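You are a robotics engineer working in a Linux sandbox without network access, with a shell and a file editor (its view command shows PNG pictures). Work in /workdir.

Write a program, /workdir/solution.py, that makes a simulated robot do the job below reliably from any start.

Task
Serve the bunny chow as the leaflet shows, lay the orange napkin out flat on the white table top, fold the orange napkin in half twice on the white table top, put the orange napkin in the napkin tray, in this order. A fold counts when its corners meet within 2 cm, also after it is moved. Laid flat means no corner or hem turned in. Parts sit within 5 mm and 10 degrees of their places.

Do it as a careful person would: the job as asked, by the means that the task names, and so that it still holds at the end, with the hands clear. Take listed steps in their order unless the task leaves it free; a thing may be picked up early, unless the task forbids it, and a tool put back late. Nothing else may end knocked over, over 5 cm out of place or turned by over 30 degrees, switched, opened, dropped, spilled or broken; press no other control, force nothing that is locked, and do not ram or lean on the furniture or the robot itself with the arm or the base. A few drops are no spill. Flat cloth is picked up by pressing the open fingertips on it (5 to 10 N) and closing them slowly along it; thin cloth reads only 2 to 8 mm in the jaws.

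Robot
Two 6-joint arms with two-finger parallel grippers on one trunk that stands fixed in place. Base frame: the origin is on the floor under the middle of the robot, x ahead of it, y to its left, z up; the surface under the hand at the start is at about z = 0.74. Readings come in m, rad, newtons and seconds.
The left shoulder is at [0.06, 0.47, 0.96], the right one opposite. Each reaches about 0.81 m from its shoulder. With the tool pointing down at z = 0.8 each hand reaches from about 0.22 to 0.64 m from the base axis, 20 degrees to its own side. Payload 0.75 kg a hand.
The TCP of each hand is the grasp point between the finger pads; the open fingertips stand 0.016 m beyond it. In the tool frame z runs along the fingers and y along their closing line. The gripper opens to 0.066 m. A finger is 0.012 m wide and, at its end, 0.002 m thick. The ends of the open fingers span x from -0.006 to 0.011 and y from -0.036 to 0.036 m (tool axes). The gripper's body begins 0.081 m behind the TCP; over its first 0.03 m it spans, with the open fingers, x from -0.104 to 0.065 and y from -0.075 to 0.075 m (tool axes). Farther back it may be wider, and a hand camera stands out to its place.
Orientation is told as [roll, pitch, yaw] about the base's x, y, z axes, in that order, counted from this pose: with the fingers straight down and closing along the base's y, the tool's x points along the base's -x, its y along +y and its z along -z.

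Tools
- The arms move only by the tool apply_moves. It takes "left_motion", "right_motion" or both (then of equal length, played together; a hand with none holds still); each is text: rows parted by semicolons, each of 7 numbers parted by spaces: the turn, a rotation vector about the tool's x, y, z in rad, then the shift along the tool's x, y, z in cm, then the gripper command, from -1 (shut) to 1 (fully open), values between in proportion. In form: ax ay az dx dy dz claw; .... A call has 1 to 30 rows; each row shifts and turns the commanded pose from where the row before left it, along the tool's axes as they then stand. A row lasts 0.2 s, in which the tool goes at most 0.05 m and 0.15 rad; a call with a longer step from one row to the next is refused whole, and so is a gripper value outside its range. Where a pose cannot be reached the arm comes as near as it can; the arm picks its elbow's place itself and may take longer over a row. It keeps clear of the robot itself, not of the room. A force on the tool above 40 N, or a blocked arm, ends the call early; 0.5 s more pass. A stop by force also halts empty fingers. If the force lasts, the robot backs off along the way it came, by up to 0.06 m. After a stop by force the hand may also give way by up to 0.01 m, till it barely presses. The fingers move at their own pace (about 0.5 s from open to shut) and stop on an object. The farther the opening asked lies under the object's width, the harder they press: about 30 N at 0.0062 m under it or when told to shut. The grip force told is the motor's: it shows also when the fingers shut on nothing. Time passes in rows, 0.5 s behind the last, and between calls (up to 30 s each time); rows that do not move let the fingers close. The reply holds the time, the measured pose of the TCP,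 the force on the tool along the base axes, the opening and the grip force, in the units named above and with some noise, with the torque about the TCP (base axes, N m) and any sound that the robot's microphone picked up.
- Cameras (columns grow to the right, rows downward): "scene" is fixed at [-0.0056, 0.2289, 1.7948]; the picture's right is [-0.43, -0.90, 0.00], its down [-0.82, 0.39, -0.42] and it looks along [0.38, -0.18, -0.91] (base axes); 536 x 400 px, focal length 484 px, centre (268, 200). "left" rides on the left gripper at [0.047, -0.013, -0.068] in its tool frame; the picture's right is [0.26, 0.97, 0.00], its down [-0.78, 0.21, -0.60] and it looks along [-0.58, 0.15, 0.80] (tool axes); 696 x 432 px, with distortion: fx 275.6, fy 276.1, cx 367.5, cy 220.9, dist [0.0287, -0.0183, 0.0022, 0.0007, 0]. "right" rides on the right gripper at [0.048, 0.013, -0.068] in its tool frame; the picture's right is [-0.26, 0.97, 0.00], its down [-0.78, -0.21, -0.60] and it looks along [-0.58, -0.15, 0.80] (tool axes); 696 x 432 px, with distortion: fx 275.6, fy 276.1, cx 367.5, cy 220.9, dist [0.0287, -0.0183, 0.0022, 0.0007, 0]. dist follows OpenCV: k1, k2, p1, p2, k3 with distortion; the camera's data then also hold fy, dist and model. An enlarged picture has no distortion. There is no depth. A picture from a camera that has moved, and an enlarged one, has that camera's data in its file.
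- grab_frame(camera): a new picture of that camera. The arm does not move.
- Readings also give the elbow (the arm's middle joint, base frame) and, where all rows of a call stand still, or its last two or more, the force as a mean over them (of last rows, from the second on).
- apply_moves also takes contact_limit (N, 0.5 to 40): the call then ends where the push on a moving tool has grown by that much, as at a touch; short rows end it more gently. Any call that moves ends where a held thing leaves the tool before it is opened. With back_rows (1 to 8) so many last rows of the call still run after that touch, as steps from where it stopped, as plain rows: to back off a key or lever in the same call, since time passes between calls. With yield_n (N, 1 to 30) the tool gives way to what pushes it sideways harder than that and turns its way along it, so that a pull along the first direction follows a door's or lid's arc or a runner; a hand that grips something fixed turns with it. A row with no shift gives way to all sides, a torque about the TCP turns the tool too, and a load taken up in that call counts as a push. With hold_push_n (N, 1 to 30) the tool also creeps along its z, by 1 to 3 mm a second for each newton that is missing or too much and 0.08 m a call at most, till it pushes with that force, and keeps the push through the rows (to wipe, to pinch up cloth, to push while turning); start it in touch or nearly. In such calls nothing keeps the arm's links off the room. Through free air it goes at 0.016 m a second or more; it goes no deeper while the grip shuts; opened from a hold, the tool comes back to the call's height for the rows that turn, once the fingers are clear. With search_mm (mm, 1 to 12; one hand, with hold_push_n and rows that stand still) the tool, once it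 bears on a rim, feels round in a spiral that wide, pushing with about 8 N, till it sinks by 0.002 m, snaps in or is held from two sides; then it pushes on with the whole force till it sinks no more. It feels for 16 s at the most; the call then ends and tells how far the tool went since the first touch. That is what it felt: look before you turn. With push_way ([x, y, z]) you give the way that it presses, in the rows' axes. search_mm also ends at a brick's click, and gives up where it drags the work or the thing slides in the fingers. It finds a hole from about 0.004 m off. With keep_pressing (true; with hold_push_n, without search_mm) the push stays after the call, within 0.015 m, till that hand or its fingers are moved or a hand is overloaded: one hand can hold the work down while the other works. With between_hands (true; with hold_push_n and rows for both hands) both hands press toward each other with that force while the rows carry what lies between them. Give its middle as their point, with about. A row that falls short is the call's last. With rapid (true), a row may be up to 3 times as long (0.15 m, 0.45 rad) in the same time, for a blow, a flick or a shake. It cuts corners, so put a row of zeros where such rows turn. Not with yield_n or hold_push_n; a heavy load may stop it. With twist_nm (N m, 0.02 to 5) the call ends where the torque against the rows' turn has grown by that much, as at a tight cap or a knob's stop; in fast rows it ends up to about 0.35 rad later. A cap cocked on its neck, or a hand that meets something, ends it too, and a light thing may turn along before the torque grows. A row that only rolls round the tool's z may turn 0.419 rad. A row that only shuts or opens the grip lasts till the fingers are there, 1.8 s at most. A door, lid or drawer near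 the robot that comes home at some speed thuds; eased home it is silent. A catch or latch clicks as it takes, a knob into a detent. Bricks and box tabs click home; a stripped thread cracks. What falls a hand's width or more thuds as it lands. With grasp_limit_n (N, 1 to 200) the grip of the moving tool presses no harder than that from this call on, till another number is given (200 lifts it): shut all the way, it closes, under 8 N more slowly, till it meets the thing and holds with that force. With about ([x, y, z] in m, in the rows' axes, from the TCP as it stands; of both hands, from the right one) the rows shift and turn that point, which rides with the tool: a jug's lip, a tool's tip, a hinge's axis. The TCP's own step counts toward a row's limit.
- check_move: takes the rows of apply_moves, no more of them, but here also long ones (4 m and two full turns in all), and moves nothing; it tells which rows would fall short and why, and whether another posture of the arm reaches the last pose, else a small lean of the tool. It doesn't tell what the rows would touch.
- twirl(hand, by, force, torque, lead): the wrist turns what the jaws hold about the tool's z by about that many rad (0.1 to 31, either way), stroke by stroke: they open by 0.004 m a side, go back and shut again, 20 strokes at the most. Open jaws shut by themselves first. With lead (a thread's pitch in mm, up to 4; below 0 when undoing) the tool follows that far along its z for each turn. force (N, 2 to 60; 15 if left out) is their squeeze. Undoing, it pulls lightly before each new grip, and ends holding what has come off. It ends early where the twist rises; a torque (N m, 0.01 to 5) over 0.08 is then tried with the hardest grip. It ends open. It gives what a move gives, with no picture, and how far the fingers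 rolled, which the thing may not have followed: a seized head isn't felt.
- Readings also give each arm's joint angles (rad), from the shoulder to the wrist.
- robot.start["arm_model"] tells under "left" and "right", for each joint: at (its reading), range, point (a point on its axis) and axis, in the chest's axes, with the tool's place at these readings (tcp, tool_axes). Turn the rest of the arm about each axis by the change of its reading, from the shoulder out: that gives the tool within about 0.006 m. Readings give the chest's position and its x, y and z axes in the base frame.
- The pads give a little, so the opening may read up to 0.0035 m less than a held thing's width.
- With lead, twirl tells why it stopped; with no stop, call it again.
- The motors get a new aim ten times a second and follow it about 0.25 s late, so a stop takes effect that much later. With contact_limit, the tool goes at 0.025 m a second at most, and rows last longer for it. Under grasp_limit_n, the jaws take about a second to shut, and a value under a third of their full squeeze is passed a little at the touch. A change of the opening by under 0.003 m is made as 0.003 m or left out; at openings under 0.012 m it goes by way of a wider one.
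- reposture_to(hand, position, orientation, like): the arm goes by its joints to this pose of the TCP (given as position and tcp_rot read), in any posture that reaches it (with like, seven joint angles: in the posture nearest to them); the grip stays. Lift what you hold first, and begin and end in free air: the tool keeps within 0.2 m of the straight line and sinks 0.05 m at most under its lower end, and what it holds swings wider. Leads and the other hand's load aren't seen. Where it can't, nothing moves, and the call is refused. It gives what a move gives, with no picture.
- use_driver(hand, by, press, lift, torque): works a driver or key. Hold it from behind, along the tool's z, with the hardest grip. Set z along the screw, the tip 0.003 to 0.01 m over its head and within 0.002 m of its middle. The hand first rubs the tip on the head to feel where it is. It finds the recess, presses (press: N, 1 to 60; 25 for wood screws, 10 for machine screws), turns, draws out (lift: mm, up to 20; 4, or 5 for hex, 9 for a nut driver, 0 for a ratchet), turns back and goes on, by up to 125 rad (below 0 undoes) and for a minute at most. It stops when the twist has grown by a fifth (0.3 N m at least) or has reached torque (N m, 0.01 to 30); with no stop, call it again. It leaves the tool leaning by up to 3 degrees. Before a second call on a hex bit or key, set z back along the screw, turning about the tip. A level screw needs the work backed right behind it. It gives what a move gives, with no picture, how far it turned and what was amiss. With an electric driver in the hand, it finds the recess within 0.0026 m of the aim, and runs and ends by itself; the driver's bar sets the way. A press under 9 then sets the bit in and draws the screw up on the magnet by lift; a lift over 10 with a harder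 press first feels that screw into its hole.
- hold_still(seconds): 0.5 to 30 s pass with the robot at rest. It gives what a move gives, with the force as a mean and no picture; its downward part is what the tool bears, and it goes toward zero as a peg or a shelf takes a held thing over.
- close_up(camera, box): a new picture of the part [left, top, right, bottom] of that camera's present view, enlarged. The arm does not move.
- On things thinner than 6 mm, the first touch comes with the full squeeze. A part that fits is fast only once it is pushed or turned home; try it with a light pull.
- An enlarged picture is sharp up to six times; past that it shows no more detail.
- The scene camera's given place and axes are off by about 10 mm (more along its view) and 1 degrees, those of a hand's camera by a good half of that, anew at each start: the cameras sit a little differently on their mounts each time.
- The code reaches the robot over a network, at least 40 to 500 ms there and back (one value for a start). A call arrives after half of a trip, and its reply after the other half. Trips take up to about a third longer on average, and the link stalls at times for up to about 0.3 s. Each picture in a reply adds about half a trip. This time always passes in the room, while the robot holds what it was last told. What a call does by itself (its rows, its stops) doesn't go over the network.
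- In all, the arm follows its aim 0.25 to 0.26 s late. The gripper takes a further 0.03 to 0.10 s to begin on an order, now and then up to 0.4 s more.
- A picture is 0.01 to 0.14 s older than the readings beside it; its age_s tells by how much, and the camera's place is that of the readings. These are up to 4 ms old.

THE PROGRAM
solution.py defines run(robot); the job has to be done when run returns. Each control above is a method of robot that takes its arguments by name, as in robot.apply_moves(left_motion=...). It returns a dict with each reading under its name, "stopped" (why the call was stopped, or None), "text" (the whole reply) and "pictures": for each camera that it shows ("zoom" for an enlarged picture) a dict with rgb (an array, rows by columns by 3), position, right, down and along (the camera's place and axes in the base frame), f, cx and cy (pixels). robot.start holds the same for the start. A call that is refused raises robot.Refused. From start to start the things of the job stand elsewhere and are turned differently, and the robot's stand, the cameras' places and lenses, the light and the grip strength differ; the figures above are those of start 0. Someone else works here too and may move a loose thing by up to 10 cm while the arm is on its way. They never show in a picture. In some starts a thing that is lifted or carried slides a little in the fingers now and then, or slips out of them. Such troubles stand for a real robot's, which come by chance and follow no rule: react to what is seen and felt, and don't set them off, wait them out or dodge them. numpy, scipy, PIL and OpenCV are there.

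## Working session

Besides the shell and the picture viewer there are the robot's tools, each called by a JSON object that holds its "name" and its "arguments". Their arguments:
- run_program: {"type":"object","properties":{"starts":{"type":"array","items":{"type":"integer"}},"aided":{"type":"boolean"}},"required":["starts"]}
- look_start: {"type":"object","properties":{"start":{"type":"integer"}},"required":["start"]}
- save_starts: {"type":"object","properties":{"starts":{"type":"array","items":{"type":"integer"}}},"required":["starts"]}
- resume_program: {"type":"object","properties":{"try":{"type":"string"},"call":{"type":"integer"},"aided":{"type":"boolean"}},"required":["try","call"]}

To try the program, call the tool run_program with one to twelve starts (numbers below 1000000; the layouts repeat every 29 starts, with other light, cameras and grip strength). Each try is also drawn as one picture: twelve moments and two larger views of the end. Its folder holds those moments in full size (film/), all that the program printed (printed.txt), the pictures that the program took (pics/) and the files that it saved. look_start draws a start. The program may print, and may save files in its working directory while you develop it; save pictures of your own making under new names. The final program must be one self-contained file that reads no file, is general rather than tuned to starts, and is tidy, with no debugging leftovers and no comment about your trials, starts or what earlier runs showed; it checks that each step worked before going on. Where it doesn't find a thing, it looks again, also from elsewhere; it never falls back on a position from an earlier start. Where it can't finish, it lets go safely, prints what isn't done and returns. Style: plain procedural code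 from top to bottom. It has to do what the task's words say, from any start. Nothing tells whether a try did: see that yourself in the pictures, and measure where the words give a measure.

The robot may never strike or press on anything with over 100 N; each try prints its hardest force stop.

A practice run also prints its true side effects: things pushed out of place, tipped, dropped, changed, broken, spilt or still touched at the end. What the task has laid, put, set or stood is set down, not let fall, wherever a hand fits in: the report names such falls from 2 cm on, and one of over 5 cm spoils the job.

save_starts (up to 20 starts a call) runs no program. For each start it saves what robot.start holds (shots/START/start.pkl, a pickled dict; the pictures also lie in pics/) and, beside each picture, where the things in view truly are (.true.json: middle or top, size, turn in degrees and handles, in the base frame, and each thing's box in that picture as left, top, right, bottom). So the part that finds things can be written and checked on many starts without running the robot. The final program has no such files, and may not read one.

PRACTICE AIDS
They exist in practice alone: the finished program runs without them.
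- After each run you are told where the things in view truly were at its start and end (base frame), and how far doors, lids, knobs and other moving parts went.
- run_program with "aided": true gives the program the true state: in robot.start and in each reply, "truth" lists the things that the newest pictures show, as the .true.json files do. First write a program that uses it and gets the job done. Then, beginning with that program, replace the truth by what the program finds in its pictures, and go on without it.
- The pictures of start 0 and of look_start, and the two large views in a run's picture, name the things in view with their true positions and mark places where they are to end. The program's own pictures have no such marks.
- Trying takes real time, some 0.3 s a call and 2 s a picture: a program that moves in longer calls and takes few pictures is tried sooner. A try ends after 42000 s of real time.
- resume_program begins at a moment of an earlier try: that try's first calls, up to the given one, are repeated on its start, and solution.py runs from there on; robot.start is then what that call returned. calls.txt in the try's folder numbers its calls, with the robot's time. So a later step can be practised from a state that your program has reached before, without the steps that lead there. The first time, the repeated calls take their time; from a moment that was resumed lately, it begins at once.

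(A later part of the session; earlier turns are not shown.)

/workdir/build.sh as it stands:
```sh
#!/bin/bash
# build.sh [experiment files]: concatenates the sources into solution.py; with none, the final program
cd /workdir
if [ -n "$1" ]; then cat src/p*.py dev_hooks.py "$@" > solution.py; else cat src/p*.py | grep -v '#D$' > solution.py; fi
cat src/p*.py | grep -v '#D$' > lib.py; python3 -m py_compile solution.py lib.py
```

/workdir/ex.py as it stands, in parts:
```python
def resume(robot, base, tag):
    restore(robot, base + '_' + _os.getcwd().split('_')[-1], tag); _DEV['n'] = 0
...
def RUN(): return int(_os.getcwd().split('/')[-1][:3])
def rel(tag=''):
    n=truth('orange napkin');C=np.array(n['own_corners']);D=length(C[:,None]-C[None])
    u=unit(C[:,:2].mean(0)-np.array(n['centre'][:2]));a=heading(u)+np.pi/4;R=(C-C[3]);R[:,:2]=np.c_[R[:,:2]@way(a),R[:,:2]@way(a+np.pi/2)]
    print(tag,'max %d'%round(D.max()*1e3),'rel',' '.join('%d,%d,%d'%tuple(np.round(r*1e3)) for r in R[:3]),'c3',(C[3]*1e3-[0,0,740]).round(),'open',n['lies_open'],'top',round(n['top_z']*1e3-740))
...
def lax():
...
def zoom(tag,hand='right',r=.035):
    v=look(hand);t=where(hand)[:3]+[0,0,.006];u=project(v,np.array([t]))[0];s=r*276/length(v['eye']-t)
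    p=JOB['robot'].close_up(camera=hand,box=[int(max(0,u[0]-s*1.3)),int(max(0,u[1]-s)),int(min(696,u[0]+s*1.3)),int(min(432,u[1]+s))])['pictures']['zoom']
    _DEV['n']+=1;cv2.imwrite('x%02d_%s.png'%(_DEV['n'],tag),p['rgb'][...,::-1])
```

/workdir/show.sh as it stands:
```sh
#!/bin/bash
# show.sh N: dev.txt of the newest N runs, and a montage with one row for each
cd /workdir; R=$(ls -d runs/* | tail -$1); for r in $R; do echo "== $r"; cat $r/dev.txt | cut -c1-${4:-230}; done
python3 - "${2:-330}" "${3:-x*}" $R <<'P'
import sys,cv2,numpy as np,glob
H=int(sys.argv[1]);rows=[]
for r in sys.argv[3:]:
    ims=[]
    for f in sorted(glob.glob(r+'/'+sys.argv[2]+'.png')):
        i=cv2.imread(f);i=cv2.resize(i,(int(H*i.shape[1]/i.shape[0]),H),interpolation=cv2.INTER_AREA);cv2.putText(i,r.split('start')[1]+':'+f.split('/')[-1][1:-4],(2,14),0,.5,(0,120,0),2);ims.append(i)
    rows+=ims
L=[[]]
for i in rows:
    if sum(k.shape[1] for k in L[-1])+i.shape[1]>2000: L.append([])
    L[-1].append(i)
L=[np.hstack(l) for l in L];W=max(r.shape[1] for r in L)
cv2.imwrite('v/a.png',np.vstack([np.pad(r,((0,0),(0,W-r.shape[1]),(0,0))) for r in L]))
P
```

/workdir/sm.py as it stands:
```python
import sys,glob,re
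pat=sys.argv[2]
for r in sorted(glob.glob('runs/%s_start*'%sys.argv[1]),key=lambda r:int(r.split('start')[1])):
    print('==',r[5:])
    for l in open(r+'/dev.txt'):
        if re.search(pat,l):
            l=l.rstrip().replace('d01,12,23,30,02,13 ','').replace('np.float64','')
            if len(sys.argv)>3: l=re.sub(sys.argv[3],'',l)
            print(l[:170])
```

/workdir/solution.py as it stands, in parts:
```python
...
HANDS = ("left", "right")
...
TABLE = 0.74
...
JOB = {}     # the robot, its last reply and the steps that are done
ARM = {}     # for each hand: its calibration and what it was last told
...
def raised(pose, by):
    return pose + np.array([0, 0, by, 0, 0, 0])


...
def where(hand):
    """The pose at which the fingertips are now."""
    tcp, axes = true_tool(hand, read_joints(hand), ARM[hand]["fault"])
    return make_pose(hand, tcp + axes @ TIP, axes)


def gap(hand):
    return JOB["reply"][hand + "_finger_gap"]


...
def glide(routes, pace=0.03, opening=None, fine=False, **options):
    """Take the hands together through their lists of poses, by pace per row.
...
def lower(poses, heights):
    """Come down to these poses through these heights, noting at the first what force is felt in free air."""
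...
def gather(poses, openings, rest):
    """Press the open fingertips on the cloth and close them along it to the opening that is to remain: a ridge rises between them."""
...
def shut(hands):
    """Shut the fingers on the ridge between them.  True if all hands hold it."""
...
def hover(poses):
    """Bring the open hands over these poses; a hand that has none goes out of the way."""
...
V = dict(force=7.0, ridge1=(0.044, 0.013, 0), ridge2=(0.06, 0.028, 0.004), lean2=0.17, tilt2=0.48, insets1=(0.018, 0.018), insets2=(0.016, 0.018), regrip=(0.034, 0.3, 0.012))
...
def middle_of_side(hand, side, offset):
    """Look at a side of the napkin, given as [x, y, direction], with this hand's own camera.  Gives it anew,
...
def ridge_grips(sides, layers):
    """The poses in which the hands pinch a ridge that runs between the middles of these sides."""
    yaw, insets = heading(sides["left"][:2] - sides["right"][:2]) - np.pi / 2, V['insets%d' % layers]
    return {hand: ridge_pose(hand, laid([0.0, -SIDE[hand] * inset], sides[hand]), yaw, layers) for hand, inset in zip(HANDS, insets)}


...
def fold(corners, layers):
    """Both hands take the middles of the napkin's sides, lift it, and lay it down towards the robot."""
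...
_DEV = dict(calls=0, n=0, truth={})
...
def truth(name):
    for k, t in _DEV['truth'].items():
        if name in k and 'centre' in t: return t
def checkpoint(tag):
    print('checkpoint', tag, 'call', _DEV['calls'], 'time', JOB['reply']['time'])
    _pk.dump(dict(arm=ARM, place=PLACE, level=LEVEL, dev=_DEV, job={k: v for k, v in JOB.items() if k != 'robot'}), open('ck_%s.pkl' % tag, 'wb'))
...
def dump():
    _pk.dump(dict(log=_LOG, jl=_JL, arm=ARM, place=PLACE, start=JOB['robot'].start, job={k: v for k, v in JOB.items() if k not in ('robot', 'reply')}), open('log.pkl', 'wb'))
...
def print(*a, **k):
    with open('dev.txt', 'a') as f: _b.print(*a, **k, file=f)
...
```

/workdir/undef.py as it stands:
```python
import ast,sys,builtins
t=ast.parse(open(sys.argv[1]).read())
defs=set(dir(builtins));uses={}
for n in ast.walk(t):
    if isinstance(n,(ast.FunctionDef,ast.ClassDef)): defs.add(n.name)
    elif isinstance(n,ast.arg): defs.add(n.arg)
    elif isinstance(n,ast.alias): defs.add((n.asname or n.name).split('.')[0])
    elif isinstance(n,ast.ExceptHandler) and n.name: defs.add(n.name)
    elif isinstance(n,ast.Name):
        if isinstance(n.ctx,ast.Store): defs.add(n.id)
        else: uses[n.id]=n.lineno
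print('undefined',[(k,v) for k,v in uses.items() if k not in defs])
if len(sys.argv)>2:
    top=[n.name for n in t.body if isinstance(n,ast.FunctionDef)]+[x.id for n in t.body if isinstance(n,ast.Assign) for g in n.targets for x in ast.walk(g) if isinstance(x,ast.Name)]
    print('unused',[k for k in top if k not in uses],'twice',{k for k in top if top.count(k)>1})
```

```bash
cd /workdir && ./show.sh 4 300 'x*[ghL4d]*' 170
```

```text
== runs/142_start14
('two', 0.054)
FOLD 2 1>2: -6,7,0 0>2: -300,3,0 3>2: -297,7,0 | z 1 top 7 max 300
   middle left ahead -1 taken 0 hem 2 score 0.52
   middle right ahead -1 taken 0 hem 4 score 0.61
   touch [ 0 -1  3] 7N 54 [2 2 3] 6N 54 loose [11, 11]   gathered 1>2: -2,4,0 0>2: -259,-9,0 3>2: -253,-6,1 | z 1 top 22 max 259
 gap [(0.0035, 9), (0.002, 33)] 0 [3, 3]
   pinched 1>2: 2,1,-1 0>2: -253,-19,-1 3>2: -247,-16,0 | z 2 top 21 max 256
   cost [203, 203] [0.42 0.06 0.74 0.   0.17 1.61] [ 0.42 -0.05  0.74  0.    0.17 -1.53]
   hang 1>2: -15,-10,-15 0>2: -13,-30,-42 3>2: -13,-22,-23 | z 46 top 169 max 53
   low [5, 4] [0.0025, 0.002] 1>2: -24,-11,4 0>2: -56,-34,-4 3>2: -33,-29,-3 | z 5 top 20 max 66
   off 1>2: -38,-16,3 0>2: -74,-42,-4 3>2: -45,-27,-3 | z 5 top 27 max 86
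F2 max 86 rel 29,16,-1 -7,-11,6 -45,-28,3 c3 [478. -68.   2.] open 0.31 top 27
checkpoint f2 call 403 time 641.7
L4 share 0.284 [0.46 0.   0.4  0.67] [-14.  -9.  -5.  29.] 506,-51,1 471,-79,8 434,-97,5 478,-68,2 open 0.31 top 27 d01,12,23,30,02,13 [45, 41, 53, 33, 86, 14]
   CHECK 4 BAD
   [415] stop:  [('left ', 'row 1: joint 6 at its end (1 is at the shoulder); short by 0.01 m and 0.0')]
 gap [(0.0022, 33)] 0 [10]
   regripped 1>2: -38,-17,2 0>2: -74,-45,-4 3>2: -35,-26,-2 | z 5 top 25 max 86
   hang 1>2: -36,2,20 0>2: -5,6,0 3>2: -44,-6,26 | z 1 top 159 max 52
   [424] stop:  [('left ', '(row 15: joint 6 at its end (1 is at the shoulder); short by 0.012 m and ')]
   low [12] [0.0025] 1>2: -22,10,4 0>2: -21,-6,0 3>2: -19,21,3 | z 1 top 39 max 28
   off 1>2: -23,10,3 0>2: -21,-6,0 3>2: -21,21,3 | z 1 top 38 max 30
RE max 30 rel 1,27,-3 3,11,0 -21,21,-3 c3 [478. -33.   4.] open 0.22 top 38
== runs/143_start14
('two', 0.054)
FOLD 2 1>2: -8,7,0 0>2: -302,-7,0 3>2: -295,3,0 | z 1 top 15 max 302
   middle left ahead -2 taken 2 hem -1 score 0.54
   middle right ahead 0 taken 0 hem 4 score 0.66
   touch [1 0 3] 7N 52 [0 1 3] 6N 54 loose [14, 12]   gathered 1>2: -4,4,0 0>2: -260,-10,0 3>2: -250,-2,0 | z 1 top 22 max 260
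 gap [(0.002, 33), (0.003, 12)] 0 [3, 3]
   pinched 1>2: -5,2,0 0>2: -255,-19,0 3>2: -245,-9,0 | z 1 top 22 max 255
   cost [203, 203] [0.42 0.06 0.74 0.   0.17 1.62] [ 0.42 -0.05  0.74  0.    0.17 -1.52]
   hang 1>2: -4,-6,-6 0>2: -7,-33,-31 3>2: -4,-19,-17 | z 35 top 168 max 46
   low [4, 5] [0.0018, 0.003] 1>2: -11,-6,-1 0>2: -37,-30,-5 3>2: -27,-20,-4 | z 6 top 20 max 48
   off 1>2: -10,-5,-2 0>2: -39,-29,-6 3>2: -28,-19,-6 | z 7 top 20 max 49
F2 max 49 rel 11,9,0 -18,-14,4 -28,-20,6 c3 [483. -56.   1.] open 0.28 top 20
checkpoint f2 call 398 time 638.2
L4 share 0.262 [0.69 0.   0.64 0.37] [-9. -9. -8. 11.] 493,-46,1 466,-71,5 456,-77,7 483,-56,1 open 0.28 top 20 d01,12,23,30,02,13 [37, 12, 35, 14, 49, 23]
 gap [(0.0045, 5)] 2 [5]
   regripped 1>2: -8,-6,3 0>2: -33,-30,-6 3>2: -16,-20,-4 | z 7 top 24 max 45
   hang 1>2: -4,11,8 0>2: -41,3,-12 3>2: -53,4,1 | z 13 top 160 max 53
   [419] stop:  [('left ', '(row 15: joint 6 at its end (1 is at the shoulder); short by 0.012 m and ')]
   low [7] [0.0025] 1>2: -11,28,1 0>2: -41,3,0 3>2: -57,27,11 | z 1 top 29 max 65
   off 1>2: -11,28,0 0>2: -45,4,0 3>2: -54,27,7 | z 1 top 27 max 61
RE max 61 rel -12,23,-7 -43,-5,-7 -57,22,-7 c3 [472. -22.   8.] open 0.23 top 27
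== runs/144_start14
('one', 0.054)
FOLD 2 1>2: -6,7,0 0>2: -300,3,0 3>2: -297,7,0 | z 1 top 7 max 300
   middle left ahead 0 taken 0 hem 4 score 0.41
   touch [0 1 2] 6N 54   [391] stop: row 7 (left hand): the held thing left the tool; the comman []
 loose [12]   gathered 1>2: -1,6,0 0>2: -259,3,0 3>2: -251,5,1 | z 1 top 40 max 259
 gap [(0.0022, 4)] 0 [3]
   pinched 1>2: 4,3,-1 0>2: -244,-13,-1 3>2: -237,-10,0 | z 2 top 42 max 249
   cost 1000.3010331817594
   hang 1>2: 112,-66,-23 0>2: -102,3,-23 3>2: -56,-49,-19 | z 24 top 155 max 225
   [397] stop:  [('left ', '(row 15: joint 6 at its end (1 is at the shoulder); short by 0.012 m and ')]
   low [16] [0.002] 1>2: 132,-92,-3 0>2: -74,9,-3 3>2: -24,-35,-2 | z 4 top 45 max 229
   off 1>2: 132,-92,-3 0>2: -74,10,-3 3>2: -25,-34,-2 | z 4 top 48 max 230
F2 max 230 rel 50,-42,-1 -159,54,-1 -24,-34,2 c3 [485.   3.   2.] open 0.28 top 48
checkpoint f2 call 400 time 635.4
L4 share 0.260 [0.4  0.   0.91 0.79] [-28. -14.  11.  31.] 536,-38,1 325,53,1 462,-32,4 485,3,2 open 0.28 top 48 d01,12,23,30,02,13 [230, 161, 42, 65, 74, 168]
   CHECK 4 BAD
 gap [(0.0015, 33)] 0 [3]
   regripped 1>2: 132,-92,-3 0>2: -73,11,-2 3>2: -27,-24,-1 | z 4 top 44 max 229
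== runs/145_start14
('one', 0.054)
FOLD 2 1>2: -8,7,0 0>2: -302,-7,0 3>2: -295,3,0 | z 1 top 15 max 302
   middle left ahead -2 taken 2 hem -2 score 0.50
   touch [0 0 2] 6N 54 loose [12]   gathered 1>2: -5,7,0 0>2: -276,-4,0 3>2: -262,7,0 | z 1 top 34 max 276
 gap [(0.0032, 9)] 0 [2]
   pinched 1>2: -6,7,0 0>2: -277,-9,0 3>2: -261,2,0 | z 1 top 33 max 277
   cost 1000.3010331817594
   hang 1>2: 83,-95,-11 0>2: -153,19,-11 3>2: -30,14,-4 | z 12 top 143 max 263
   [395] stop:  [('left ', '(row 15: joint 6 at its end (1 is at the shoulder); short by 0.012 m and ')]
   low [4] [0.002] 1>2: 51,-85,0 0>2: -176,12,0 3>2: -75,40,1 | z 1 top 41 max 246
   off 1>2: 51,-85,0 0>2: -178,13,0 3>2: -77,41,1 | z 1 top 43 max 249
F2 max 249 rel 102,22,-1 -119,134,-1 -74,45,-1 c3 [475. -24.   2.] open 0.27 top 43
checkpoint f2 call 398 time 633.6
L4 share 0.254 [0.   0.88 0.7  0.55] [-58.  -6.  58.  60.] 574,10,1 340,94,1 396,12,1 475,-24,2 open 0.27 top 43 d01,12,23,30,02,13 [249, 99, 87, 105, 178, 179]
   CHECK 4 BAD
   [403] stop:  [('left ', '(row 28: joint 6 at its end (1 is at the shoulder); short by 0.024 m and ')]
```

View /workdir/v/a.png

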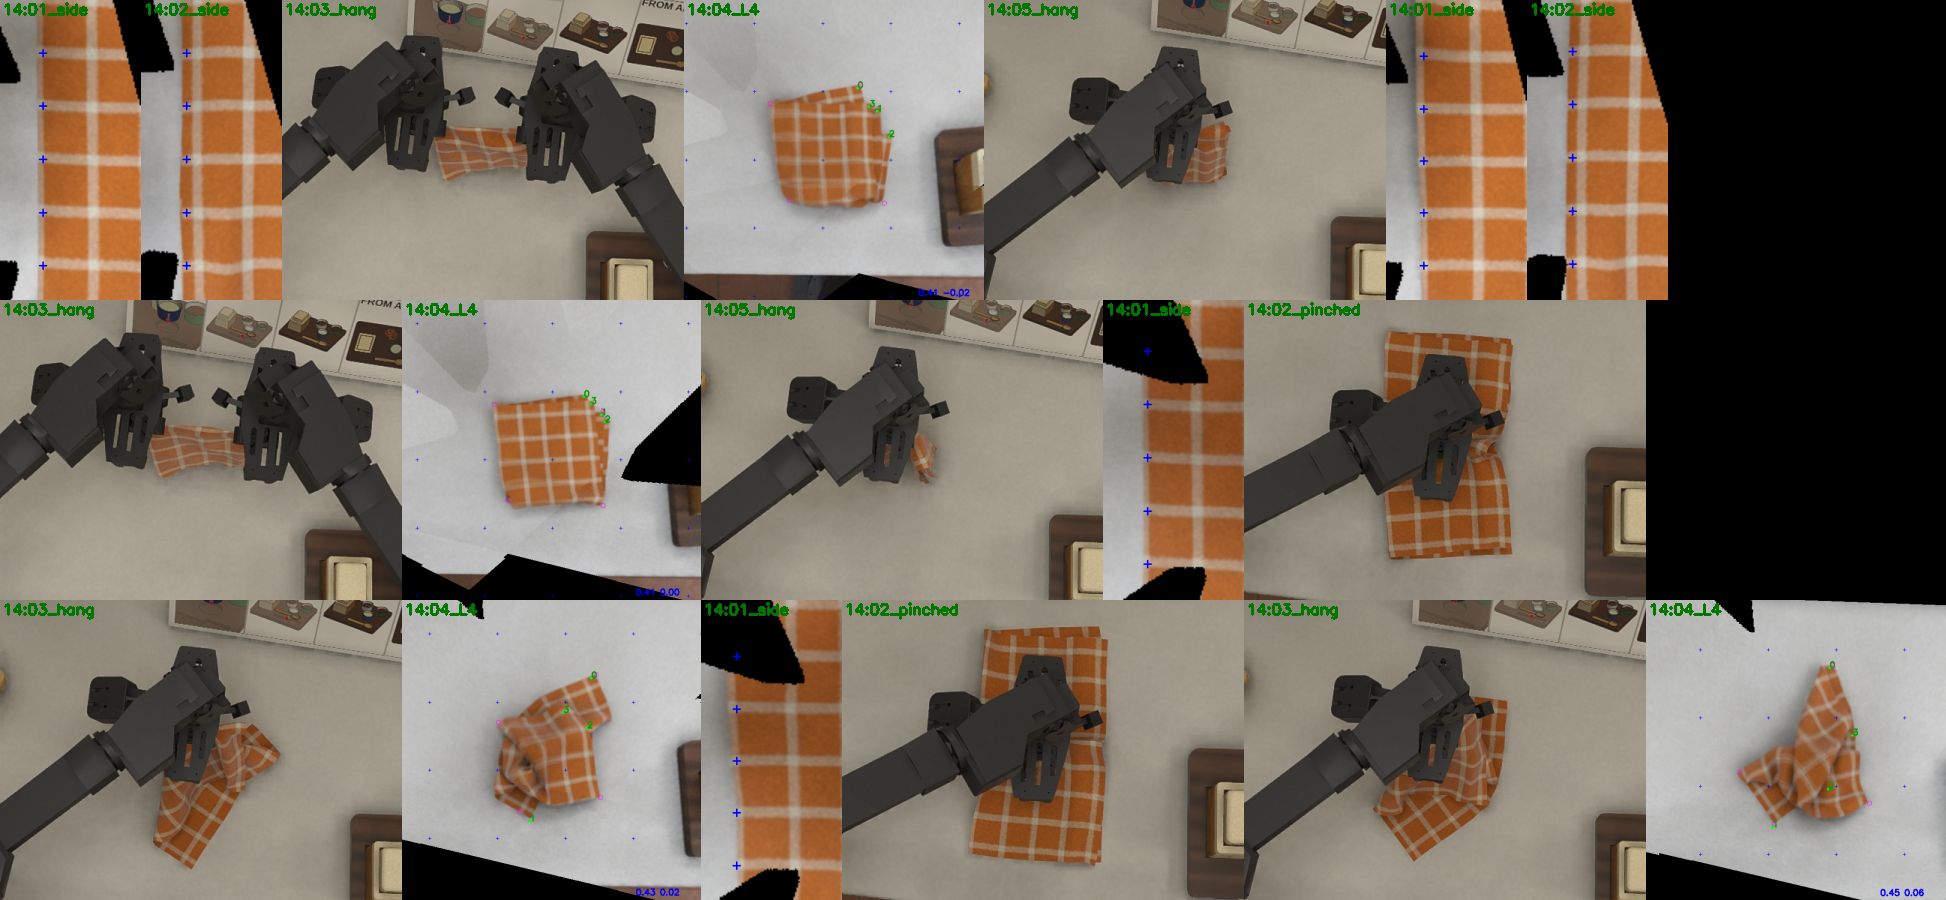

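```bash
cd /workdir && sed -n '1,/^def lies_in/p' src_bak_2140/p8_fold.py | cut -c1-190; ls runs | grep -E '^(09|10|11)' | tr '\n' ' '
```

```text
# ---------------------------------------------------------------- folding

# A hem is taken with one finger on the cloth and the other on the table beside it.  For one layer and for two: how far
# inside the hem that finger comes down, the opening, whether the hands face in (1) or out (-1), and their lean.
HEM_GRIPS = {1: (0.045, 0.055, 1, -0.4), 2: (0.045, 0.055, -1, 0.3)}
# The held hem's way down onto the other one: how far short of it, and how high.
FOLD_PATH = ((0.14, 0.116), (0.103, 0.082), (0.077, 0.048))
DROP = 0.022
# How far short of the other hem the hands stop, for one layer and for two; by then they have drawn the upper half taut.
PULL_END = {1: 0.025, 2: 0.04}
# The grip that carries the folded napkin: how far inside its closed corner, and the opening.
CORNER_GRIP = (0.05, 0.06)
TRAY_LEVEL = 0.011


def fold_pose(hand, layers, corner, forward, ahead, height, opening=0.0, beside=0.02):
    """The pose and cost of a hand that is so far ahead of this corner, in the direction of the fold."""
    facing, lean = HEM_GRIPS[layers][2:]
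    inward = SIDE[hand] * np.sign(forward[0]) * np.array([forward[1], -forward[0]])
    return cloth_pose(hand, corner[:2] + ahead * forward + beside * inward, height, heading(facing * inward), opening, lean)


def tipped(pose, forward, angle):
    """This pose, rolled so that the finger that is behind in this direction is the lower one."""
    return pose + [0, 0, 0, angle * np.sign(attitude(pose)[:2, 1] @ forward), 0, 0]


def hem_pose(hand, layers, corner, forward):
    """The pose and cost of the grip at this corner, tipped so that the outer finger bears on the table."""
    inside, opening = HEM_GRIPS[layers][:2]
    pose, cost = fold_pose(hand, layers, corner, forward, inside - opening / 2, 0.0, opening)
    return tipped(pose, forward, 0.025 * layers), cost


def plan_fold(corners, layers):
    """The corners to lift and those to lay them on, by hand, and the direction: away from the robot or towards it."""
    plans = []
    for first, second, extra in (([1, 2], [0, 3], 0.0), ([0, 3], [1, 2], 2.0)):
        lift, land = dict(zip(HANDS, corners[first])), dict(zip(HANDS, corners[second]))
        forward = unit((corners[second] - corners[first])[:, :2].sum(0))
        cost = sum(hem_pose(hand, layers, lift[hand], forward)[1] + 50 * (lift[hand][0] < 0.257)
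                   + fold_pose(hand, layers, land[hand], forward, -0.022, DROP)[1] for hand in HANDS)
        plans.append((cost + extra, lift, land, forward))
    print('   fold costs', [round(p[0], 1) for p in plans])  #D
    return min(plans, key=lambda plan: plan[0])[1:]


def left_behind(hand, point, forward):
    """True if cloth is seen lying on the table where this hand has lifted its corner from."""
    points = at_height(laid(grid((-0.012, -0.02), (0.016, 0.021), 0.004), np.r_[point, heading(forward)]), TABLE + 0.002)
    view = look(hand)
    like = from_above([view], [likeness(view, "cloth")], points)
    print('   behind', hand, np.nanmean(like).round(2), np.isnan(like).mean().round(2))  #D
    return np.nan_to_num(like).mean() > 0.25


def drop_hem(layers, corners, forward, start, end):
    """Let go of the hem a little above its place, moving on meanwhile, so that it uncurls as it sinks."""
    steps = zip(np.linspace(start, end, 4), (0.0, 0.044, 0.044, 0.044))
    rows = [{hand: np.r_[fold_pose(hand, layers, corners[hand], forward, ahead, DROP)[0], opening] for hand in HANDS} for ahead, opening in steps]
    play({hand: [row[hand] for row in rows] for hand in HANDS})
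    set_opening(HANDS, 0.044)
    lift_off(HANDS)


def brush(layers, corners, forward, behind, beside):
    """One finger of each hand pins the napkin, so far behind these corners, while the other brushes the hem out and presses it down."""
    def row(hand, opening, tip):
        pose = fold_pose(hand, layers, corners[hand], forward, 0.03 - behind, 0.002 * layers + abs(tip) * opening / 2, OPENING, beside)[0]
        return np.r_[tipped(pose, forward, tip) + np.r_[(opening / 2 - 0.03) * forward, 0, 0, 0, 0], opening]

    start = {hand: row(hand, 0.013, 0.04)[:6] for hand in HANDS}
    glide({hand: raised(pose, 0.05) for hand, pose in start.items()}, pace=0.015, opening=0.013)
    lower(start, [0.028, 0.012, 0.003])
    press(HANDS, 5.0, 0.012)
    play({hand: [row(hand, opening, 0.04) for opening in np.linspace(0.02, 0.064, 8)] for hand in HANDS})
    meet('   brushed'); snap('brushed', 'right')  #D
    play({hand: [row(hand, 0.064, tip) for tip in (0.02, -0.02, -0.06)] for hand in HANDS})
    lift_off(HANDS)
    meet('   off')  #D


def smooth_fold(layers, forward):
    """The pinch leaves the laid hem curled back: brush it out flat."""
    views = see_napkin()
    if views is not None:
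        hem = dict(zip(HANDS, spread_corners(views)[[0, 3] if forward[0] > 0 else [1, 2]]))
        across = unit(hem["left"][:2] - hem["right"][:2])
        forward = np.sign(forward[0]) * np.array([across[1], -across[0]])
        hover({hand: fold_pose(hand, layers, hem[hand], forward, -0.04, 0.0, OPENING)[0] for hand in HANDS})
        for behind, beside in ((0.08, 0.03), (0.07, 0.018)):
            brush(layers, hem, forward, behind, beside)


def fold(corners, layers):
    """Take one end of the napkin by its two corners and lay it over on the other end.  Gives the direction, or None."""
    lift, land, forward = plan_fold(corners, layers)
    inside, opening = HEM_GRIPS[layers][:2]
    meet('FOLD %d %s' % (layers, forward.round(2)), forward)  #D
    hover({hand: hem_pose(hand, layers, lift[hand], forward)[0] for hand in HANDS})
    lift = {hand: closer_corner(hand, lift[hand]) for hand in HANDS}
    if any(corner is None for corner in lift.values()):
        return None

    def carry(ends, path):
        glide_pair([{hand: fold_pose(hand, layers, ends[hand], forward, ahead, height)[0] for hand in HANDS} for ahead, height in path])
        return holds(HANDS)

    held = pinch({hand: hem_pose(hand, layers, lift[hand], forward)[0] for hand in HANDS}, opening, 4.0 + 4 * layers)
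    meet('   pinched'); snap('pinched', 'left')  #D
    # The closing fingers draw the whole napkin towards them.
    land = {hand: land[hand] - np.r_[(opening / 2 - 0.004) * forward, 0, 0] for hand in HANDS}
    taken = {hand: where(hand)[:2] for hand in HANDS}
    held = held and carry(lift, [(0.085, 0.07)])
    meet('   lifted')  #D
    held = held and not any([left_behind(hand, taken[hand], forward) for hand in HANDS])
    if not (held and carry(land, [(-short, height) for short, height in FOLD_PATH[:1]])):
        carry(lift, [(0.06, 0.065), (0.02, DROP)])
        drop_hem(layers, lift, forward, 0.015, -0.005)
        return None
    meet('   apex')  #D
    carry(land, [(-short, height) for short, height in FOLD_PATH[1:]])
    for hand in HANDS:
        found = find_corners([look(hand)], land[hand][:2], 0.03)
        found = found[np.abs(wrap(found[:, 2] - land[hand][2])) < 0.5]
        print('   land', hand, (found[:1] - land[hand]).round(3))  #D
        land[hand] = found[0] if len(found) else land[hand]
    carry(land, [(-0.055, DROP)])
    meet('   down'); snap('down', 'left')  #D
    carry(land, [(-PULL_END[layers], DROP)])
    meet('   pulled'); nap('     ')  #D
    drop_hem(layers, land, forward, 0.004 - PULL_END[layers], 0.025 - PULL_END[layers])
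    meet('   dropped'); snap('dropped', 'left')  #D
    JOB["cloth"] = (land["left"] + land["right"])[:2] / 2 - 0.06 * forward + circle(0.1)
    JOB['fw'] = forward; checkpoint('drop%d' % layers)  #D
    smooth_fold(layers, forward)
    return forward


def turn_strip(forward):
    """Turn the once folded napkin a quarter round on the table, its fold to the left, with a fingertip of each hand."""
    start, sign = cloth_box(), np.sign(forward[0])
    end = np.r_[JOB["spot"][0] + 0.004, min(JOB["spot"][1], 0.0), -sign * np.pi / 2]
    places = [start + share * (end - start) for share in np.linspace(0, 1, 7)]
    slide([{hand: cloth_pose(hand, laid([0.0, SIDE[hand] * 0.12], place), 0.0, place[2] + sign * np.pi / 2)[0] for hand in HANDS} for place in places])
    JOB["cloth"] = end[:2] + circle(0.1)


def lies_in_layers(layers):
090_start8 091_start8 092_start0 093_start0 094_start0 095_start5 096_start5 097_start5 098_start0 099_start5 100_start0 101_start0 102_start0 103_start0 104_start0 105_start0 106_start0 107_start0 108_start0 109_start0 110_start0 111_start1 111_start10 111_start11 111_start12 111_start13 111_start14 111_start15 111_start16 111_start17 111_start2 111_start3 111_start7 112_start14 113_start14 114_start14 115_start14 116_start14 117_start14 118_start14 119_start14 
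```

```bash
cd /workdir && grep -H "^F2 max" runs/*/dev.txt | sed 's/runs.//;s/.dev.txt//' | awk '{printf "%s:%s ", $1, $3}' | sed 's/_start/_/g;s/:F2//g'; echo; python3 sm.py 126 'F2|L2' | grep -o -E '^==.*|F2.*top [0-9]*|\[[0-9, ]*\]$' | tr '\n' ' ' | sed 's/==/\n/g' | cut -c1-200
```

```text
102_0:26 103_0:156 104_0:130 105_0:132 109_0:19 111_1:31 111_10:57 111_11:32 111_12:32 111_13:123 111_14:56 111_15:26 111_16:24 111_17:34 111_2:65 111_7:25 121_18:283 121_19:47 121_20:293 121_21:45 121_22:113 121_23:26 121_24:59 121_25:42 121_26:267 121_27:43 121_28:269 121_29:203 122_14:38 123_14:42 124_14:20 125_14:17 126_30:32 126_31:43 126_32:49 126_33:139 126_34:73 126_35:27 126_37:98 126_38:92 126_39:92 126_40:24 126_41:76 135_14:149 136_14:63 137_14:195 138_14:186 140_14:40 141_14:39 142_14:86 143_14:49 144_14:230 145_14:249 

 126_start30 [296, 7, 291, 7, 289, 298] [296, 6, 292, 8, 290, 298] F2 max 32 rel 2,-2,-7 4,3,-7 -24,-12,-5 c3 [485. -71.   8.] open 0.27 top 22 
 126_start31 [293, 22, 290, 2, 292, 291] [295, 6, 291, 3, 293, 293] F2 max 43 rel 23,18,-8 -1,-3,-5 -12,-7,-4 c3 [467. -67.   9.] open 0.28 top 16 
 126_start32 [295, 15, 282, 29, 310, 267] [296, 15, 294, 26, 311, 279] F2 max 49 rel 26,1,4 -11,-31,3 -2,-38,4 c3 [457. -16.   2.] open 0.27 top 31 
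 126_start33 [292, 13, 288, 16, 304, 276] [295, 11, 289, 17, 305, 278] F2 max 139 rel 65,53,0 -16,52,0 -16,-60,3 c3 [470. -21.   1.] open 0.33 top 23 
 126_start34 [292, 11, 294, 30, 303, 283] [292, 10, 292, 30, 302, 282] F2 max 73 rel 14,20,-2 -18,-16,-2 -30,-38,3 c3 [481. -55.   3.] open 0.29 top 24 
 126_start35 [296, 6, 292, 1, 292, 296] [296, 6, 291, 1, 291, 296] F2 max 27 rel 1,-4,-1 -14,1,-1 -26,-3,-1 c3 [480. -56.   2.] open 0.28 top 20 
 126_start36 
 126_start37 [295, 24, 292, 12, 286, 302] [293, 22, 292, 12, 286, 300] F2 max 98 rel -1,8,-6 -23,73,-7 -19,-24,-2 c3 [474. -40.   7.] open 0.28 top 26 
 126_start38 [294, 23, 293, 9, 287, 301] [295, 21, 296, 9, 288, 303] F2 max 92 rel 36,38,-6 22,59,-6 -20,-23,-1 c3 [463. -46.   7.] open 0.3 top 22 
 126_start39 [296, 5, 285, 13, 291, 290] [295, 6, 284, 12, 290, 289] F2 max 92 rel 23,68,16 -28,57,-1 -20,-13,2 c3 [477. -46.   1.] open 0.27 top 34 
 126_start40 [290, 28, 291, 2, 291, 291] [282, 31, 293, 2, 294, 281] F2 max 24 rel 17,13,4 17,16,2 9,15,-5 c3 [469. -82.   6.] open 0.27 top 19 
 126_start41 [293, 4, 291, 5, 295, 289] [295, 4, 292, 5, 296, 291] F2 max 76 rel 56,51,9 42,56,-1 0,4,0 c3 [465. -84.   1.] open 0.29 top 29 
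```

```bash
cd /workdir && cat > e49.py <<'E'
def ends(tag):
    """corners in the frame of the grips' line: ahead, left"""
    n=truth('orange napkin');C=np.array(n['own_corners']);d,lf,P=_DEV['stack'];o=[P[0][1],P[0][0],P[2][0],P[1][0]]
    if 'C0' not in _DEV: _DEV['C0']=C
    D=(C-_DEV['C0'])*1e3
    print('\n  ',tag,'moved',' '.join('%d: %d,%d'%(i,round(-D[i,:2]@d),round(-D[i,:2]@lf)) for i in o),'top',round(n['top_z']*1e3-740),'gap',[round(gap(h)*1e3,1) for h in HANDS],'z',[round((where(h)[2]-TABLE)*1e3) for h in HANDS],end='')
def take_middle(sides, layers):
    hover(ridge_grips(sides, layers)); _DEV.pop('C0',None); ends('start')
    sides = {hand: middle_of_side(hand, sides[hand], JOB["offsets"][layers - 1]) for hand in HANDS}
    grips, (opening, rest, second, height) = ridge_grips(sides, layers), V['two']
    gather(grips, {hand: opening - sides[hand][3] for hand in HANDS}, rest)
    ends('gathered'); zoom('g','left',.06); zoom('g','right',.06)
    glide({hand: raised(grips[hand], 0.03) for hand in HANDS}, pace=0.012)
    ends('off'); zoom('o','left',.06); zoom('o','right',.06)
    for hand in HANDS: ARM[hand]['opening'] = second
    if height:
        lower(grips, [0.022, 0.014, height]); ends('astride')
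    else:
        gather(grips, dict.fromkeys(HANDS, second), .013); ends('again')
    held = shut(HANDS)
    ends('pinched'); zoom('p','left',.06); zoom('p','right',.06); print()
    return grips
def run(robot):
    k = RUN() - 146
    resume(robot,['135','122'][k%2],'turned');lax();JOB['offsets']=[-.0045,.0045]
    V['two'] = [(.06,.034,.03,.007),(.06,.04,.03,0)][k//2%2]; print(V['two'])
    try:
        fold(JOB['Q'],2)
        rel('F2');checkpoint('f2')
    finally: dump()
E
./build.sh ex.py e49.py && python3 undef.py solution.py
```

```text
undefined []
```

{"name": "resume_program", "arguments": {"try": "135_start14", "call": 382, "aided": true}}

```text
start 14: the program ran to its end; ended at 653 s after 45 calls; force stops 0; side effects: none; picture: runs/146_start14/film.png
truly, at the start (base frame, m): serving board middle [0.342, -0.11, 0.748], turned -89.0 degrees; curry-filled loaf middle [0.513, -0.287, 0.77], turned -31.0 degrees; bread plug middle [0.606, -0.083, 0.752], turned 174.0 degrees; sambal spoon middle [0.574, 0.01, 0.746], turned -164.0 degrees; carrot sambal dish middle [0.433, -0.435, 0.756], turned -149.0 degrees; chutney dish middle [0.612, -0.211, 0.756], turned -106.0 degrees; raita dish middle [0.633, -0.367, 0.756], turned -51.0 degrees; orange napkin middle [0.487, 0.172, 0.758], its own corners [[0.466, 0.178, 0.74], [0.434, 0.091, 0.757], [0.5, 0.05, 0.741], [0.572, 0.255, 0.741]], 31% lying open; white table top top [0.556, 0.04, 0.74], turned -90.0 degrees; tray top [0.516, 0.475, 0.745], turned -113.0 degrees
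truly, at the end (base frame, m): serving board middle [0.362, -0.278, 0.748], turned -85.0 degrees; curry-filled loaf middle [0.355, -0.216, 0.779], turned 95.0 degrees; bread plug middle [0.355, -0.215, 0.812], turned -85.0 degrees; sambal spoon middle [0.311, -0.321, 0.755], turned -83.0 degrees; carrot sambal dish middle [0.413, -0.285, 0.765], turned 125.0 degrees; chutney dish middle [0.418, -0.349, 0.765], turned -126.0 degrees; raita dish middle [0.361, -0.322, 0.765], turned -51.0 degrees; orange napkin middle [0.41, -0.002, 0.743], its own corners [[0.485, -0.075, 0.741], [0.485, -0.056, 0.741], [0.474, -0.06, 0.741], [0.483, -0.075, 0.742]], 26% lying open; white table top top [0.556, 0.04, 0.74], turned -90.0 degrees; tray top [0.516, 0.475, 0.745], turned -113.0 degrees; leaflet middle [0.765, -0.085, 0.873], turned -92.0 degrees
```

{"name": "resume_program", "arguments": {"try": "122_start14", "call": 379, "aided": true}}

```text
start 14: the program ran to its end; ended at 650 s after 45 calls; force stops 0; side effects: none; picture: runs/147_start14/film.png
truly, at the start (base frame, m): serving board middle [0.342, -0.11, 0.748], turned -89.0 degrees; curry-filled loaf middle [0.513, -0.287, 0.77], turned -31.0 degrees; bread plug middle [0.606, -0.083, 0.752], turned 174.0 degrees; sambal spoon middle [0.574, 0.01, 0.746], turned -164.0 degrees; carrot sambal dish middle [0.433, -0.435, 0.756], turned -149.0 degrees; chutney dish middle [0.612, -0.211, 0.756], turned -106.0 degrees; raita dish middle [0.633, -0.367, 0.756], turned -51.0 degrees; orange napkin middle [0.487, 0.172, 0.758], its own corners [[0.466, 0.178, 0.74], [0.434, 0.091, 0.757], [0.5, 0.05, 0.741], [0.572, 0.255, 0.741]], 31% lying open; white table top top [0.556,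 0.04, 0.74], turned -90.0 degrees; tray top [0.516, 0.475, 0.745], turned -113.0 degrees
truly, at the end (base frame, m): serving board middle [0.362, -0.278, 0.748], turned -85.0 degrees; curry-filled loaf middle [0.355, -0.216, 0.779], turned 95.0 degrees; bread plug middle [0.355, -0.215, 0.812], turned -85.0 degrees; sambal spoon middle [0.311, -0.321, 0.755], turned -83.0 degrees; carrot sambal dish middle [0.413, -0.285, 0.765], turned 125.0 degrees; chutney dish middle [0.418, -0.349, 0.765], turned -126.0 degrees; raita dish middle [0.361, -0.322, 0.765], turned -51.0 degrees; orange napkin middle [0.405, 0.009, 0.75], its own corners [[0.485, 0.03, 0.747], [0.486, -0.002, 0.753], [0.46, -0.063, 0.746], [0.48, -0.049, 0.741]], 25% lying open; white table top top [0.556, 0.04, 0.74], turned -90.0 degrees; tray top [0.516, 0.475, 0.745], turned -113.0 degrees; leaflet middle [0.765, -0.085, 0.873], turned -92.0 degrees
```

```bash
cd /workdir && ./show.sh 2 250 'x*_[gop]' 170
```

```text
== runs/146_start14
(0.06, 0.034, 0.03, 0.007)
FOLD 2 1>2: -6,7,0 0>2: -300,3,0 3>2: -297,7,0 | z 1 top 7 max 300

   start moved 2: 0,0 1: 0,0 3: 0,0 0: 0,0 top 7 gap [66.0, 66.0] z [74, 77]   middle left ahead -1 taken 0 hem 2 score 0.52
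   middle right ahead -1 taken 0 hem 4 score 0.61
   touch [0 0 3] 7N 60 [1 1 3] 7N 60 loose [32, 32]
   gathered moved 2: 19,-5 1: 19,-3 3: -9,5 0: -8,4 top 23 gap [31.8, 32.0] z [3, 3]
   off moved 2: 11,-6 1: 11,-5 3: -18,-6 0: -17,-7 top 25 gap [34.5, 34.8] z [11, 9]
   astride moved 2: 8,-3 1: 7,-2 3: -10,-11 0: -9,-12 top 18 gap [29.5, 29.7] z [5, 5] gap [(0.003, 4), (0.0045, 4)] 2 [6, 4]

   pinched moved 2: 14,14 1: 9,16 3: -20,-9 0: -19,-11 top 21 gap [3.0, 4.5] z [6, 4]
   cost [203, 203] [0.42 0.06 0.74 0.   0.17 1.61] [ 0.42 -0.05  0.74  0.    0.17 -1.53]
   hang 1>2: -9,-3,-7 0>2: -15,11,-4 3>2: -15,7,-3 | z 18 top 171 max 19
   low [8, 4] [0.002, 0.0047] 1>2: -10,-3,0 0>2: -9,16,0 3>2: -8,15,1 | z 1 top 19 max 19
   off 1>2: -11,-3,0 0>2: -10,16,0 3>2: -8,15,1 | z 1 top 18 max 19
F2 max 19 rel 2,0,-1 3,19,-1 -8,15,-1 c3 [483. -75.   2.] open 0.26 top 18
checkpoint f2 call 427 time 653.0
== runs/147_start14
(0.06, 0.034, 0.03, 0.007)
FOLD 2 1>2: -8,7,0 0>2: -302,-7,0 3>2: -295,3,0 | z 1 top 15 max 302

   start moved 2: 0,0 1: 0,0 3: 0,0 0: 0,0 top 15 gap [65.8, 66.0] z [75, 77]   middle left ahead -2 taken 2 hem -1 score 0.56
   middle right ahead 0 taken 0 hem 4 score 0.65
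   touch [ 2 -1  3] 7N 58 [1 1 3] 7N 60 loose [32, 32]
   gathered moved 2: 19,-3 1: 20,-3 3: -9,2 0: -8,0 top 22 gap [31.8, 32.5] z [3, 3]
   off moved 2: 14,-5 1: 15,-5 3: -15,-2 0: -13,-3 top 23 gap [34.5, 32.5] z [11, 7]
   astride moved 2: 21,-13 1: 21,-13 3: -10,-1 0: -10,-1 top 27 gap [30.5, 29.5] z [5, 5] gap [(0.002, 33), (0.002, 7)] 0 [5, 5]

   pinched moved 2: 42,-21 1: 41,-18 3: -12,17 0: -5,21 top 30 gap [2.0, 2.0] z [5, 5]
   cost [203, 203] [0.42 0.06 0.74 0.   0.17 1.62] [ 0.42 -0.05  0.74  0.    0.17 -1.52]
   hang 1>2: -12,-35,-20 0>2: -19,-63,-21 3>2: -41,1,0 | z 22 top 187 max 71
   low [4, 4] [0.0022, 0.002] 1>2: -31,-59,12 0>2: -34,-92,3 3>2: -18,-18,-5 | z 6 top 32 max 98
   off 1>2: -30,-59,7 0>2: -31,-91,1 3>2: -21,-13,-5 | z 6 top 31 max 96
F2 max 96 rel 35,71,6 24,41,12 -24,-5,5 c3 [480. -49.   1.] open 0.25 top 31
checkpoint f2 call 424 time 649.5
```

View /workdir/v/a.png

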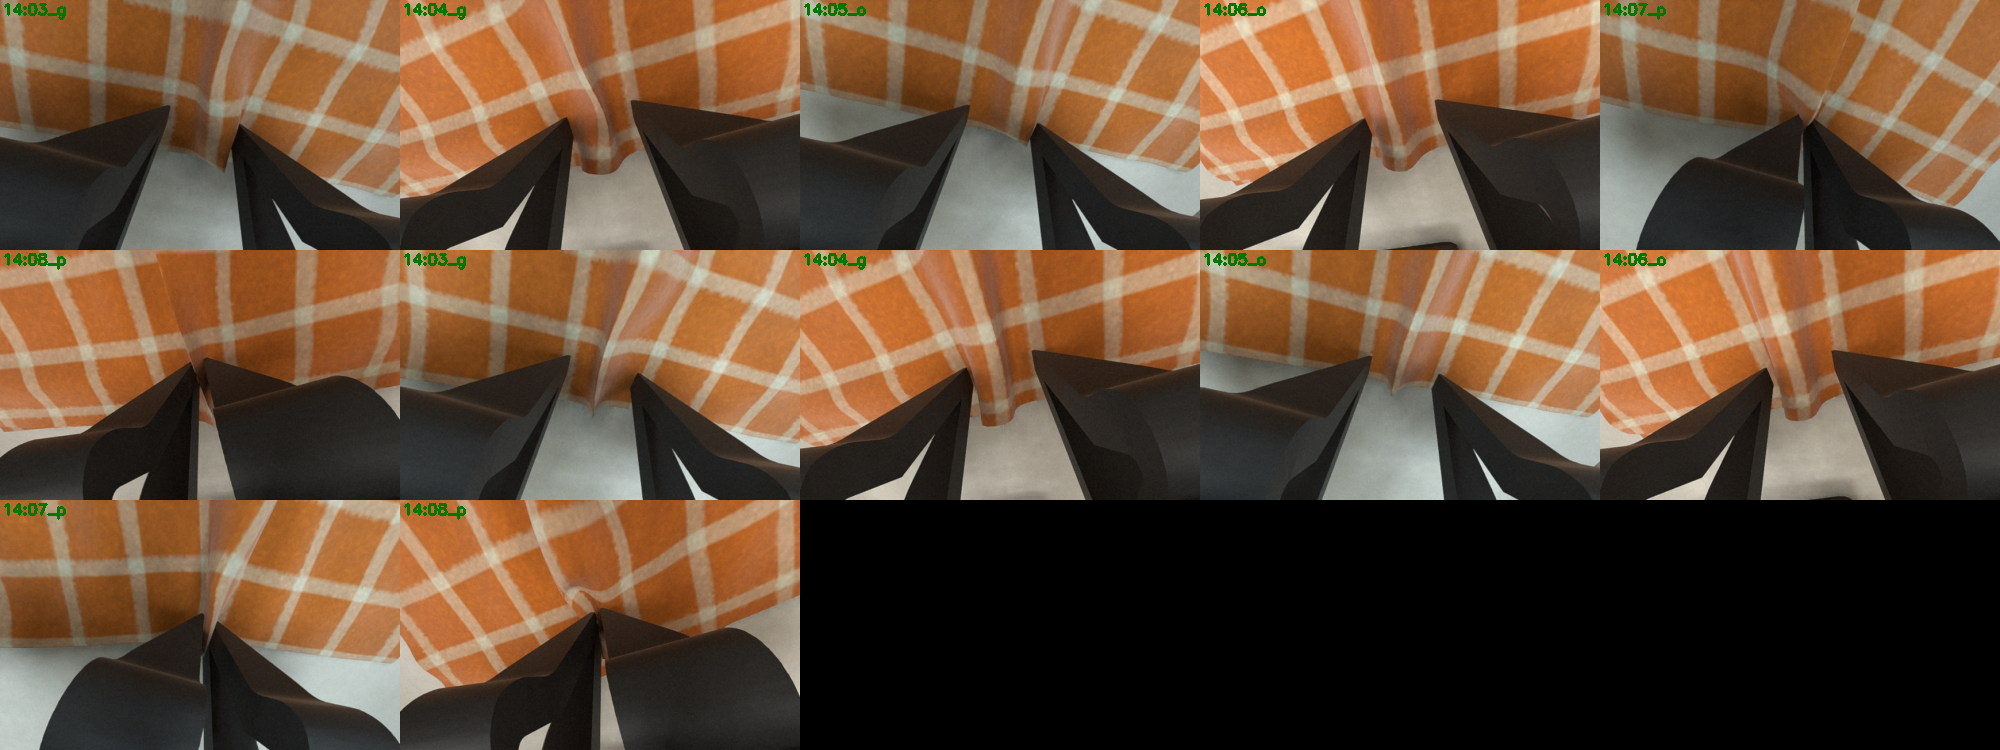

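```bash
cd /workdir && python3 - <<'P'
import glob,re
for r in sorted(glob.glob('runs/111_start*'),key=lambda r:int(r.split('start')[1])):
    t=open(r+'/dev.txt').read()
    if 'FOLD 2' not in t: continue
    a=t.index('FOLD 2');pre=[l for l in t[:a].split('\n') if l.startswith('L2')][-1]
    print('==',r[5:],pre[pre.rindex('['):])
    out=[]
    for l in t[a:].split('\n'):
        if re.match(r'\s*(pulled|dropped|off|F2 max|TRAY)',l): out.append(re.sub(r' open.*| c3.*','',l.strip()))
        if 'gap' in l and not out: out.append(l[l.index('gap'):].strip()[:24])
    print('   ',' | '.join(out))
P
```

```text
== 111_start1 [288, 16, 297, 5, 292, 293]
    gap [0.0024, 0.0028] | pulled 2>3: -72,20,10 1>0: -75,24,48 | dropped 2>3: -41,23,19 1>0: 0,27,6 | off 2>3: -14,28,10 1>0: 0,27,6 | off 2>3: -14,25,11 1>0: 0,28,5 | F2 max 31 rel -1,1,1 2,29,6 -12,26,11 | TRAY max 34 rel 2,1,0 5,30,-15 -7,32,-10 | TRAY max 44 rel -1,3,1 0,39,5 -13,41,12
== 111_start2 [268, 49, 295, 33, 272, 292]
    gap [0.0059, 0.002] | pulled 2>3: -53,7,13 1>0: -31,41,21 | dropped 2>3: -41,-2,24 1>0: 6,30,-10 | off 2>3: -11,1,3 1>0: -3,26,-6 | off 2>3: -12,-1,4 1>0: -3,23,-5 | F2 max 65 rel 6,40,7 7,63,2 -12,1,4 | TRAY max 71 rel 8,52,-4 11,70,-4 -7,11,-1 | TRAY max 72 rel 8,54,3 10,72,3 -8,14,6
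== 111_start7 [285, 19, 276, 16, 291, 270]
    gap [0.0034, 0.0032] | pulled 2>3: -46,14,15 1>0: -67,4,26 | dropped 2>3: -1,13,23 1>0: -15,5,20 | off 2>3: 10,13,15 1>0: -7,6,13 | off 2>3: 9,10,15 1>0: -6,6,12 | F2 max 25 rel 16,-9,1 11,-2,13 9,10,15 | TRAY max 36 rel 2,7,-1 -5,20,10 -5,33,13 | TRAY max 40 rel 3,8,0 -8,22,14 -26,29,10
== 111_start10 [281, 48, 292, 35, 296, 283]
    gap [0.0037, 0.0027] | pulled 2>3: -47,-4,20 1>0: -47,19,33 | dropped 2>3: -19,-8,0 1>0: 3,25,-5 | off 2>3: -18,-9,-2 1>0: 8,26,-5 | off 2>3: -16,-8,-3 1>0: 6,25,-2 | F2 max 57 rel 6,17,4 11,42,2 -15,-8,-3 | TRAY max 46 rel 9,8,-8 17,31,-17 -9,-5,-3 | TRAY max 56 rel 6,21,1 10,55,2 -14,12,9
== 111_start11 [275, 24, 295, 14, 287, 283]
    gap [0.0026, 0.009] | pulled 2>3: -105,79,7 1>0: -44,8,5 | dropped 2>3: -3,15,17 1>0: -10,-7,13 | off 2>3: 3,13,12 1>0: -7,-8,13 | off 2>3: 8,12,11 1>0: -4,-11,8 | F2 max 32 rel 0,-6,5 -2,-17,13 6,14,11 | TRAY max 31 rel 2,3,6 -1,2,15 4,30,9
== 111_start12 [282, 4, 293, 12, 281, 294]
    gap [0.0049, 0.0032] | pulled 2>3: -65,9,19 1>0: -53,9,18 | dropped 2>3: -33,0,7 1>0: -29,9,21 | off 2>3: -32,-5,6 1>0: -17,7,17 | off 2>3: -31,-4,5 1>0: -16,8,15 | F2 max 32 rel -5,-2,1 -21,7,16 -31,-3,5 | TRAY max 29 rel -2,1,-1 -17,13,-1 -26,6,-11 | TRAY max 33 rel -3,3,3 -20,19,16 -30,13,5
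== 111_start13 [251, 85, 295, 13, 294, 253]
    gap [0.0031, 0.0016] | pulled 1>0: -66,103,-11 2>3: -47,8,31 | dropped 1>0: -66,104,-10 2>3: -13,14,10 | off 1>0: -59,109,-7 2>3: -8,12,7 | off 1>0: -58,108,-5 2>3: -10,12,6 | F2 max 123 rel 1,2,6 -50,113,1 -9,12,6 | TRAY max 127 rel 3,4,6 -49,118,-1 -4,23,3 | TRAY max 127 rel 3,4,7 -48,118,0 -5,23,3
== 111_start14 [288, 16, 295, 13, 299, 284]
    gap [0.0088, 0.0085] | pulled 2>3: -67,4,9 1>0: -65,-10,19 | dropped 2>3: -65,7,21 1>0: -28,-9,-2 | off 2>3: -45,-3,23 1>0: -29,-10,0 | off 2>3: -46,-5,23 1>0: -29,-12,-1 | F2 max 56 rel 6,6,6 -23,-6,5 -46,-4,23 | TRAY max 53 rel 6,8,6 -22,9,8 -43,19,24 | TRAY max 54 rel 7,10,7 -23,10,10 -43,21,25
== 111_start15 [285, 5, 296, 15, 289, 293]
    gap [0.0, 0.0062] | pulled 3>2: -47,-34,9 0>1: -51,-7,32 | dropped 3>2: -45,-20,14 0>1: -9,2,17 | off 3>2: -9,-15,16 0>1: -4,-15,6 | off 3>2: -9,-17,13 0>1: -5,-17,7 | F2 max 26 rel -4,-13,-2 14,-14,-9 19,-6,-13 | TRAY max 34 rel -3,-8,-6 26,-9,-11 30,-6,-15 | TRAY max 34 rel -3,-9,-6 25,-10,-11 30,-8,-15
== 111_start16 [278, 19, 278, 24, 286, 270]
    gap [0.0042, 0.0025] | pulled 2>3: -32,-5,31 1>0: -36,17,33 | dropped 2>3: -2,-9,25 1>0: 5,5,-6 | off 2>3: 5,-20,14 1>0: 7,6,-3 | off 2>3: 6,-20,12 1>0: 4,6,-3 | F2 max 24 rel 11,-18,5 15,-12,2 8,-19,12 | TRAY max 17 rel 8,-10,11 14,-3,4 2,-5,10 | TRAY max 17 rel 9,-12,8 14,-1,1 3,-5,9
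== 111_start17 [286, 19, 293, 18, 289, 290]
    gap [0.0049, 0.0069] | pulled 2>3: -93,16,13 1>0: -53,20,36 | dropped 2>3: -31,4,10 1>0: -14,3,0 | off 2>3: -28,1,5 1>0: -14,-1,3 | off 2>3: -30,-3,4 1>0: -15,-2,-1 | F2 max 34 rel 0,-20,0 -15,-23,-1 -30,-5,4 | TRAY max 40 rel -4,0,18 -16,-2,4 -29,7,-12 | TRAY max 49 rel 2,-16,4 -15,-4,4 -34,17,4 | TRAY max 50 rel 2,-16,4 -16,-3,4 -34,18,4
```

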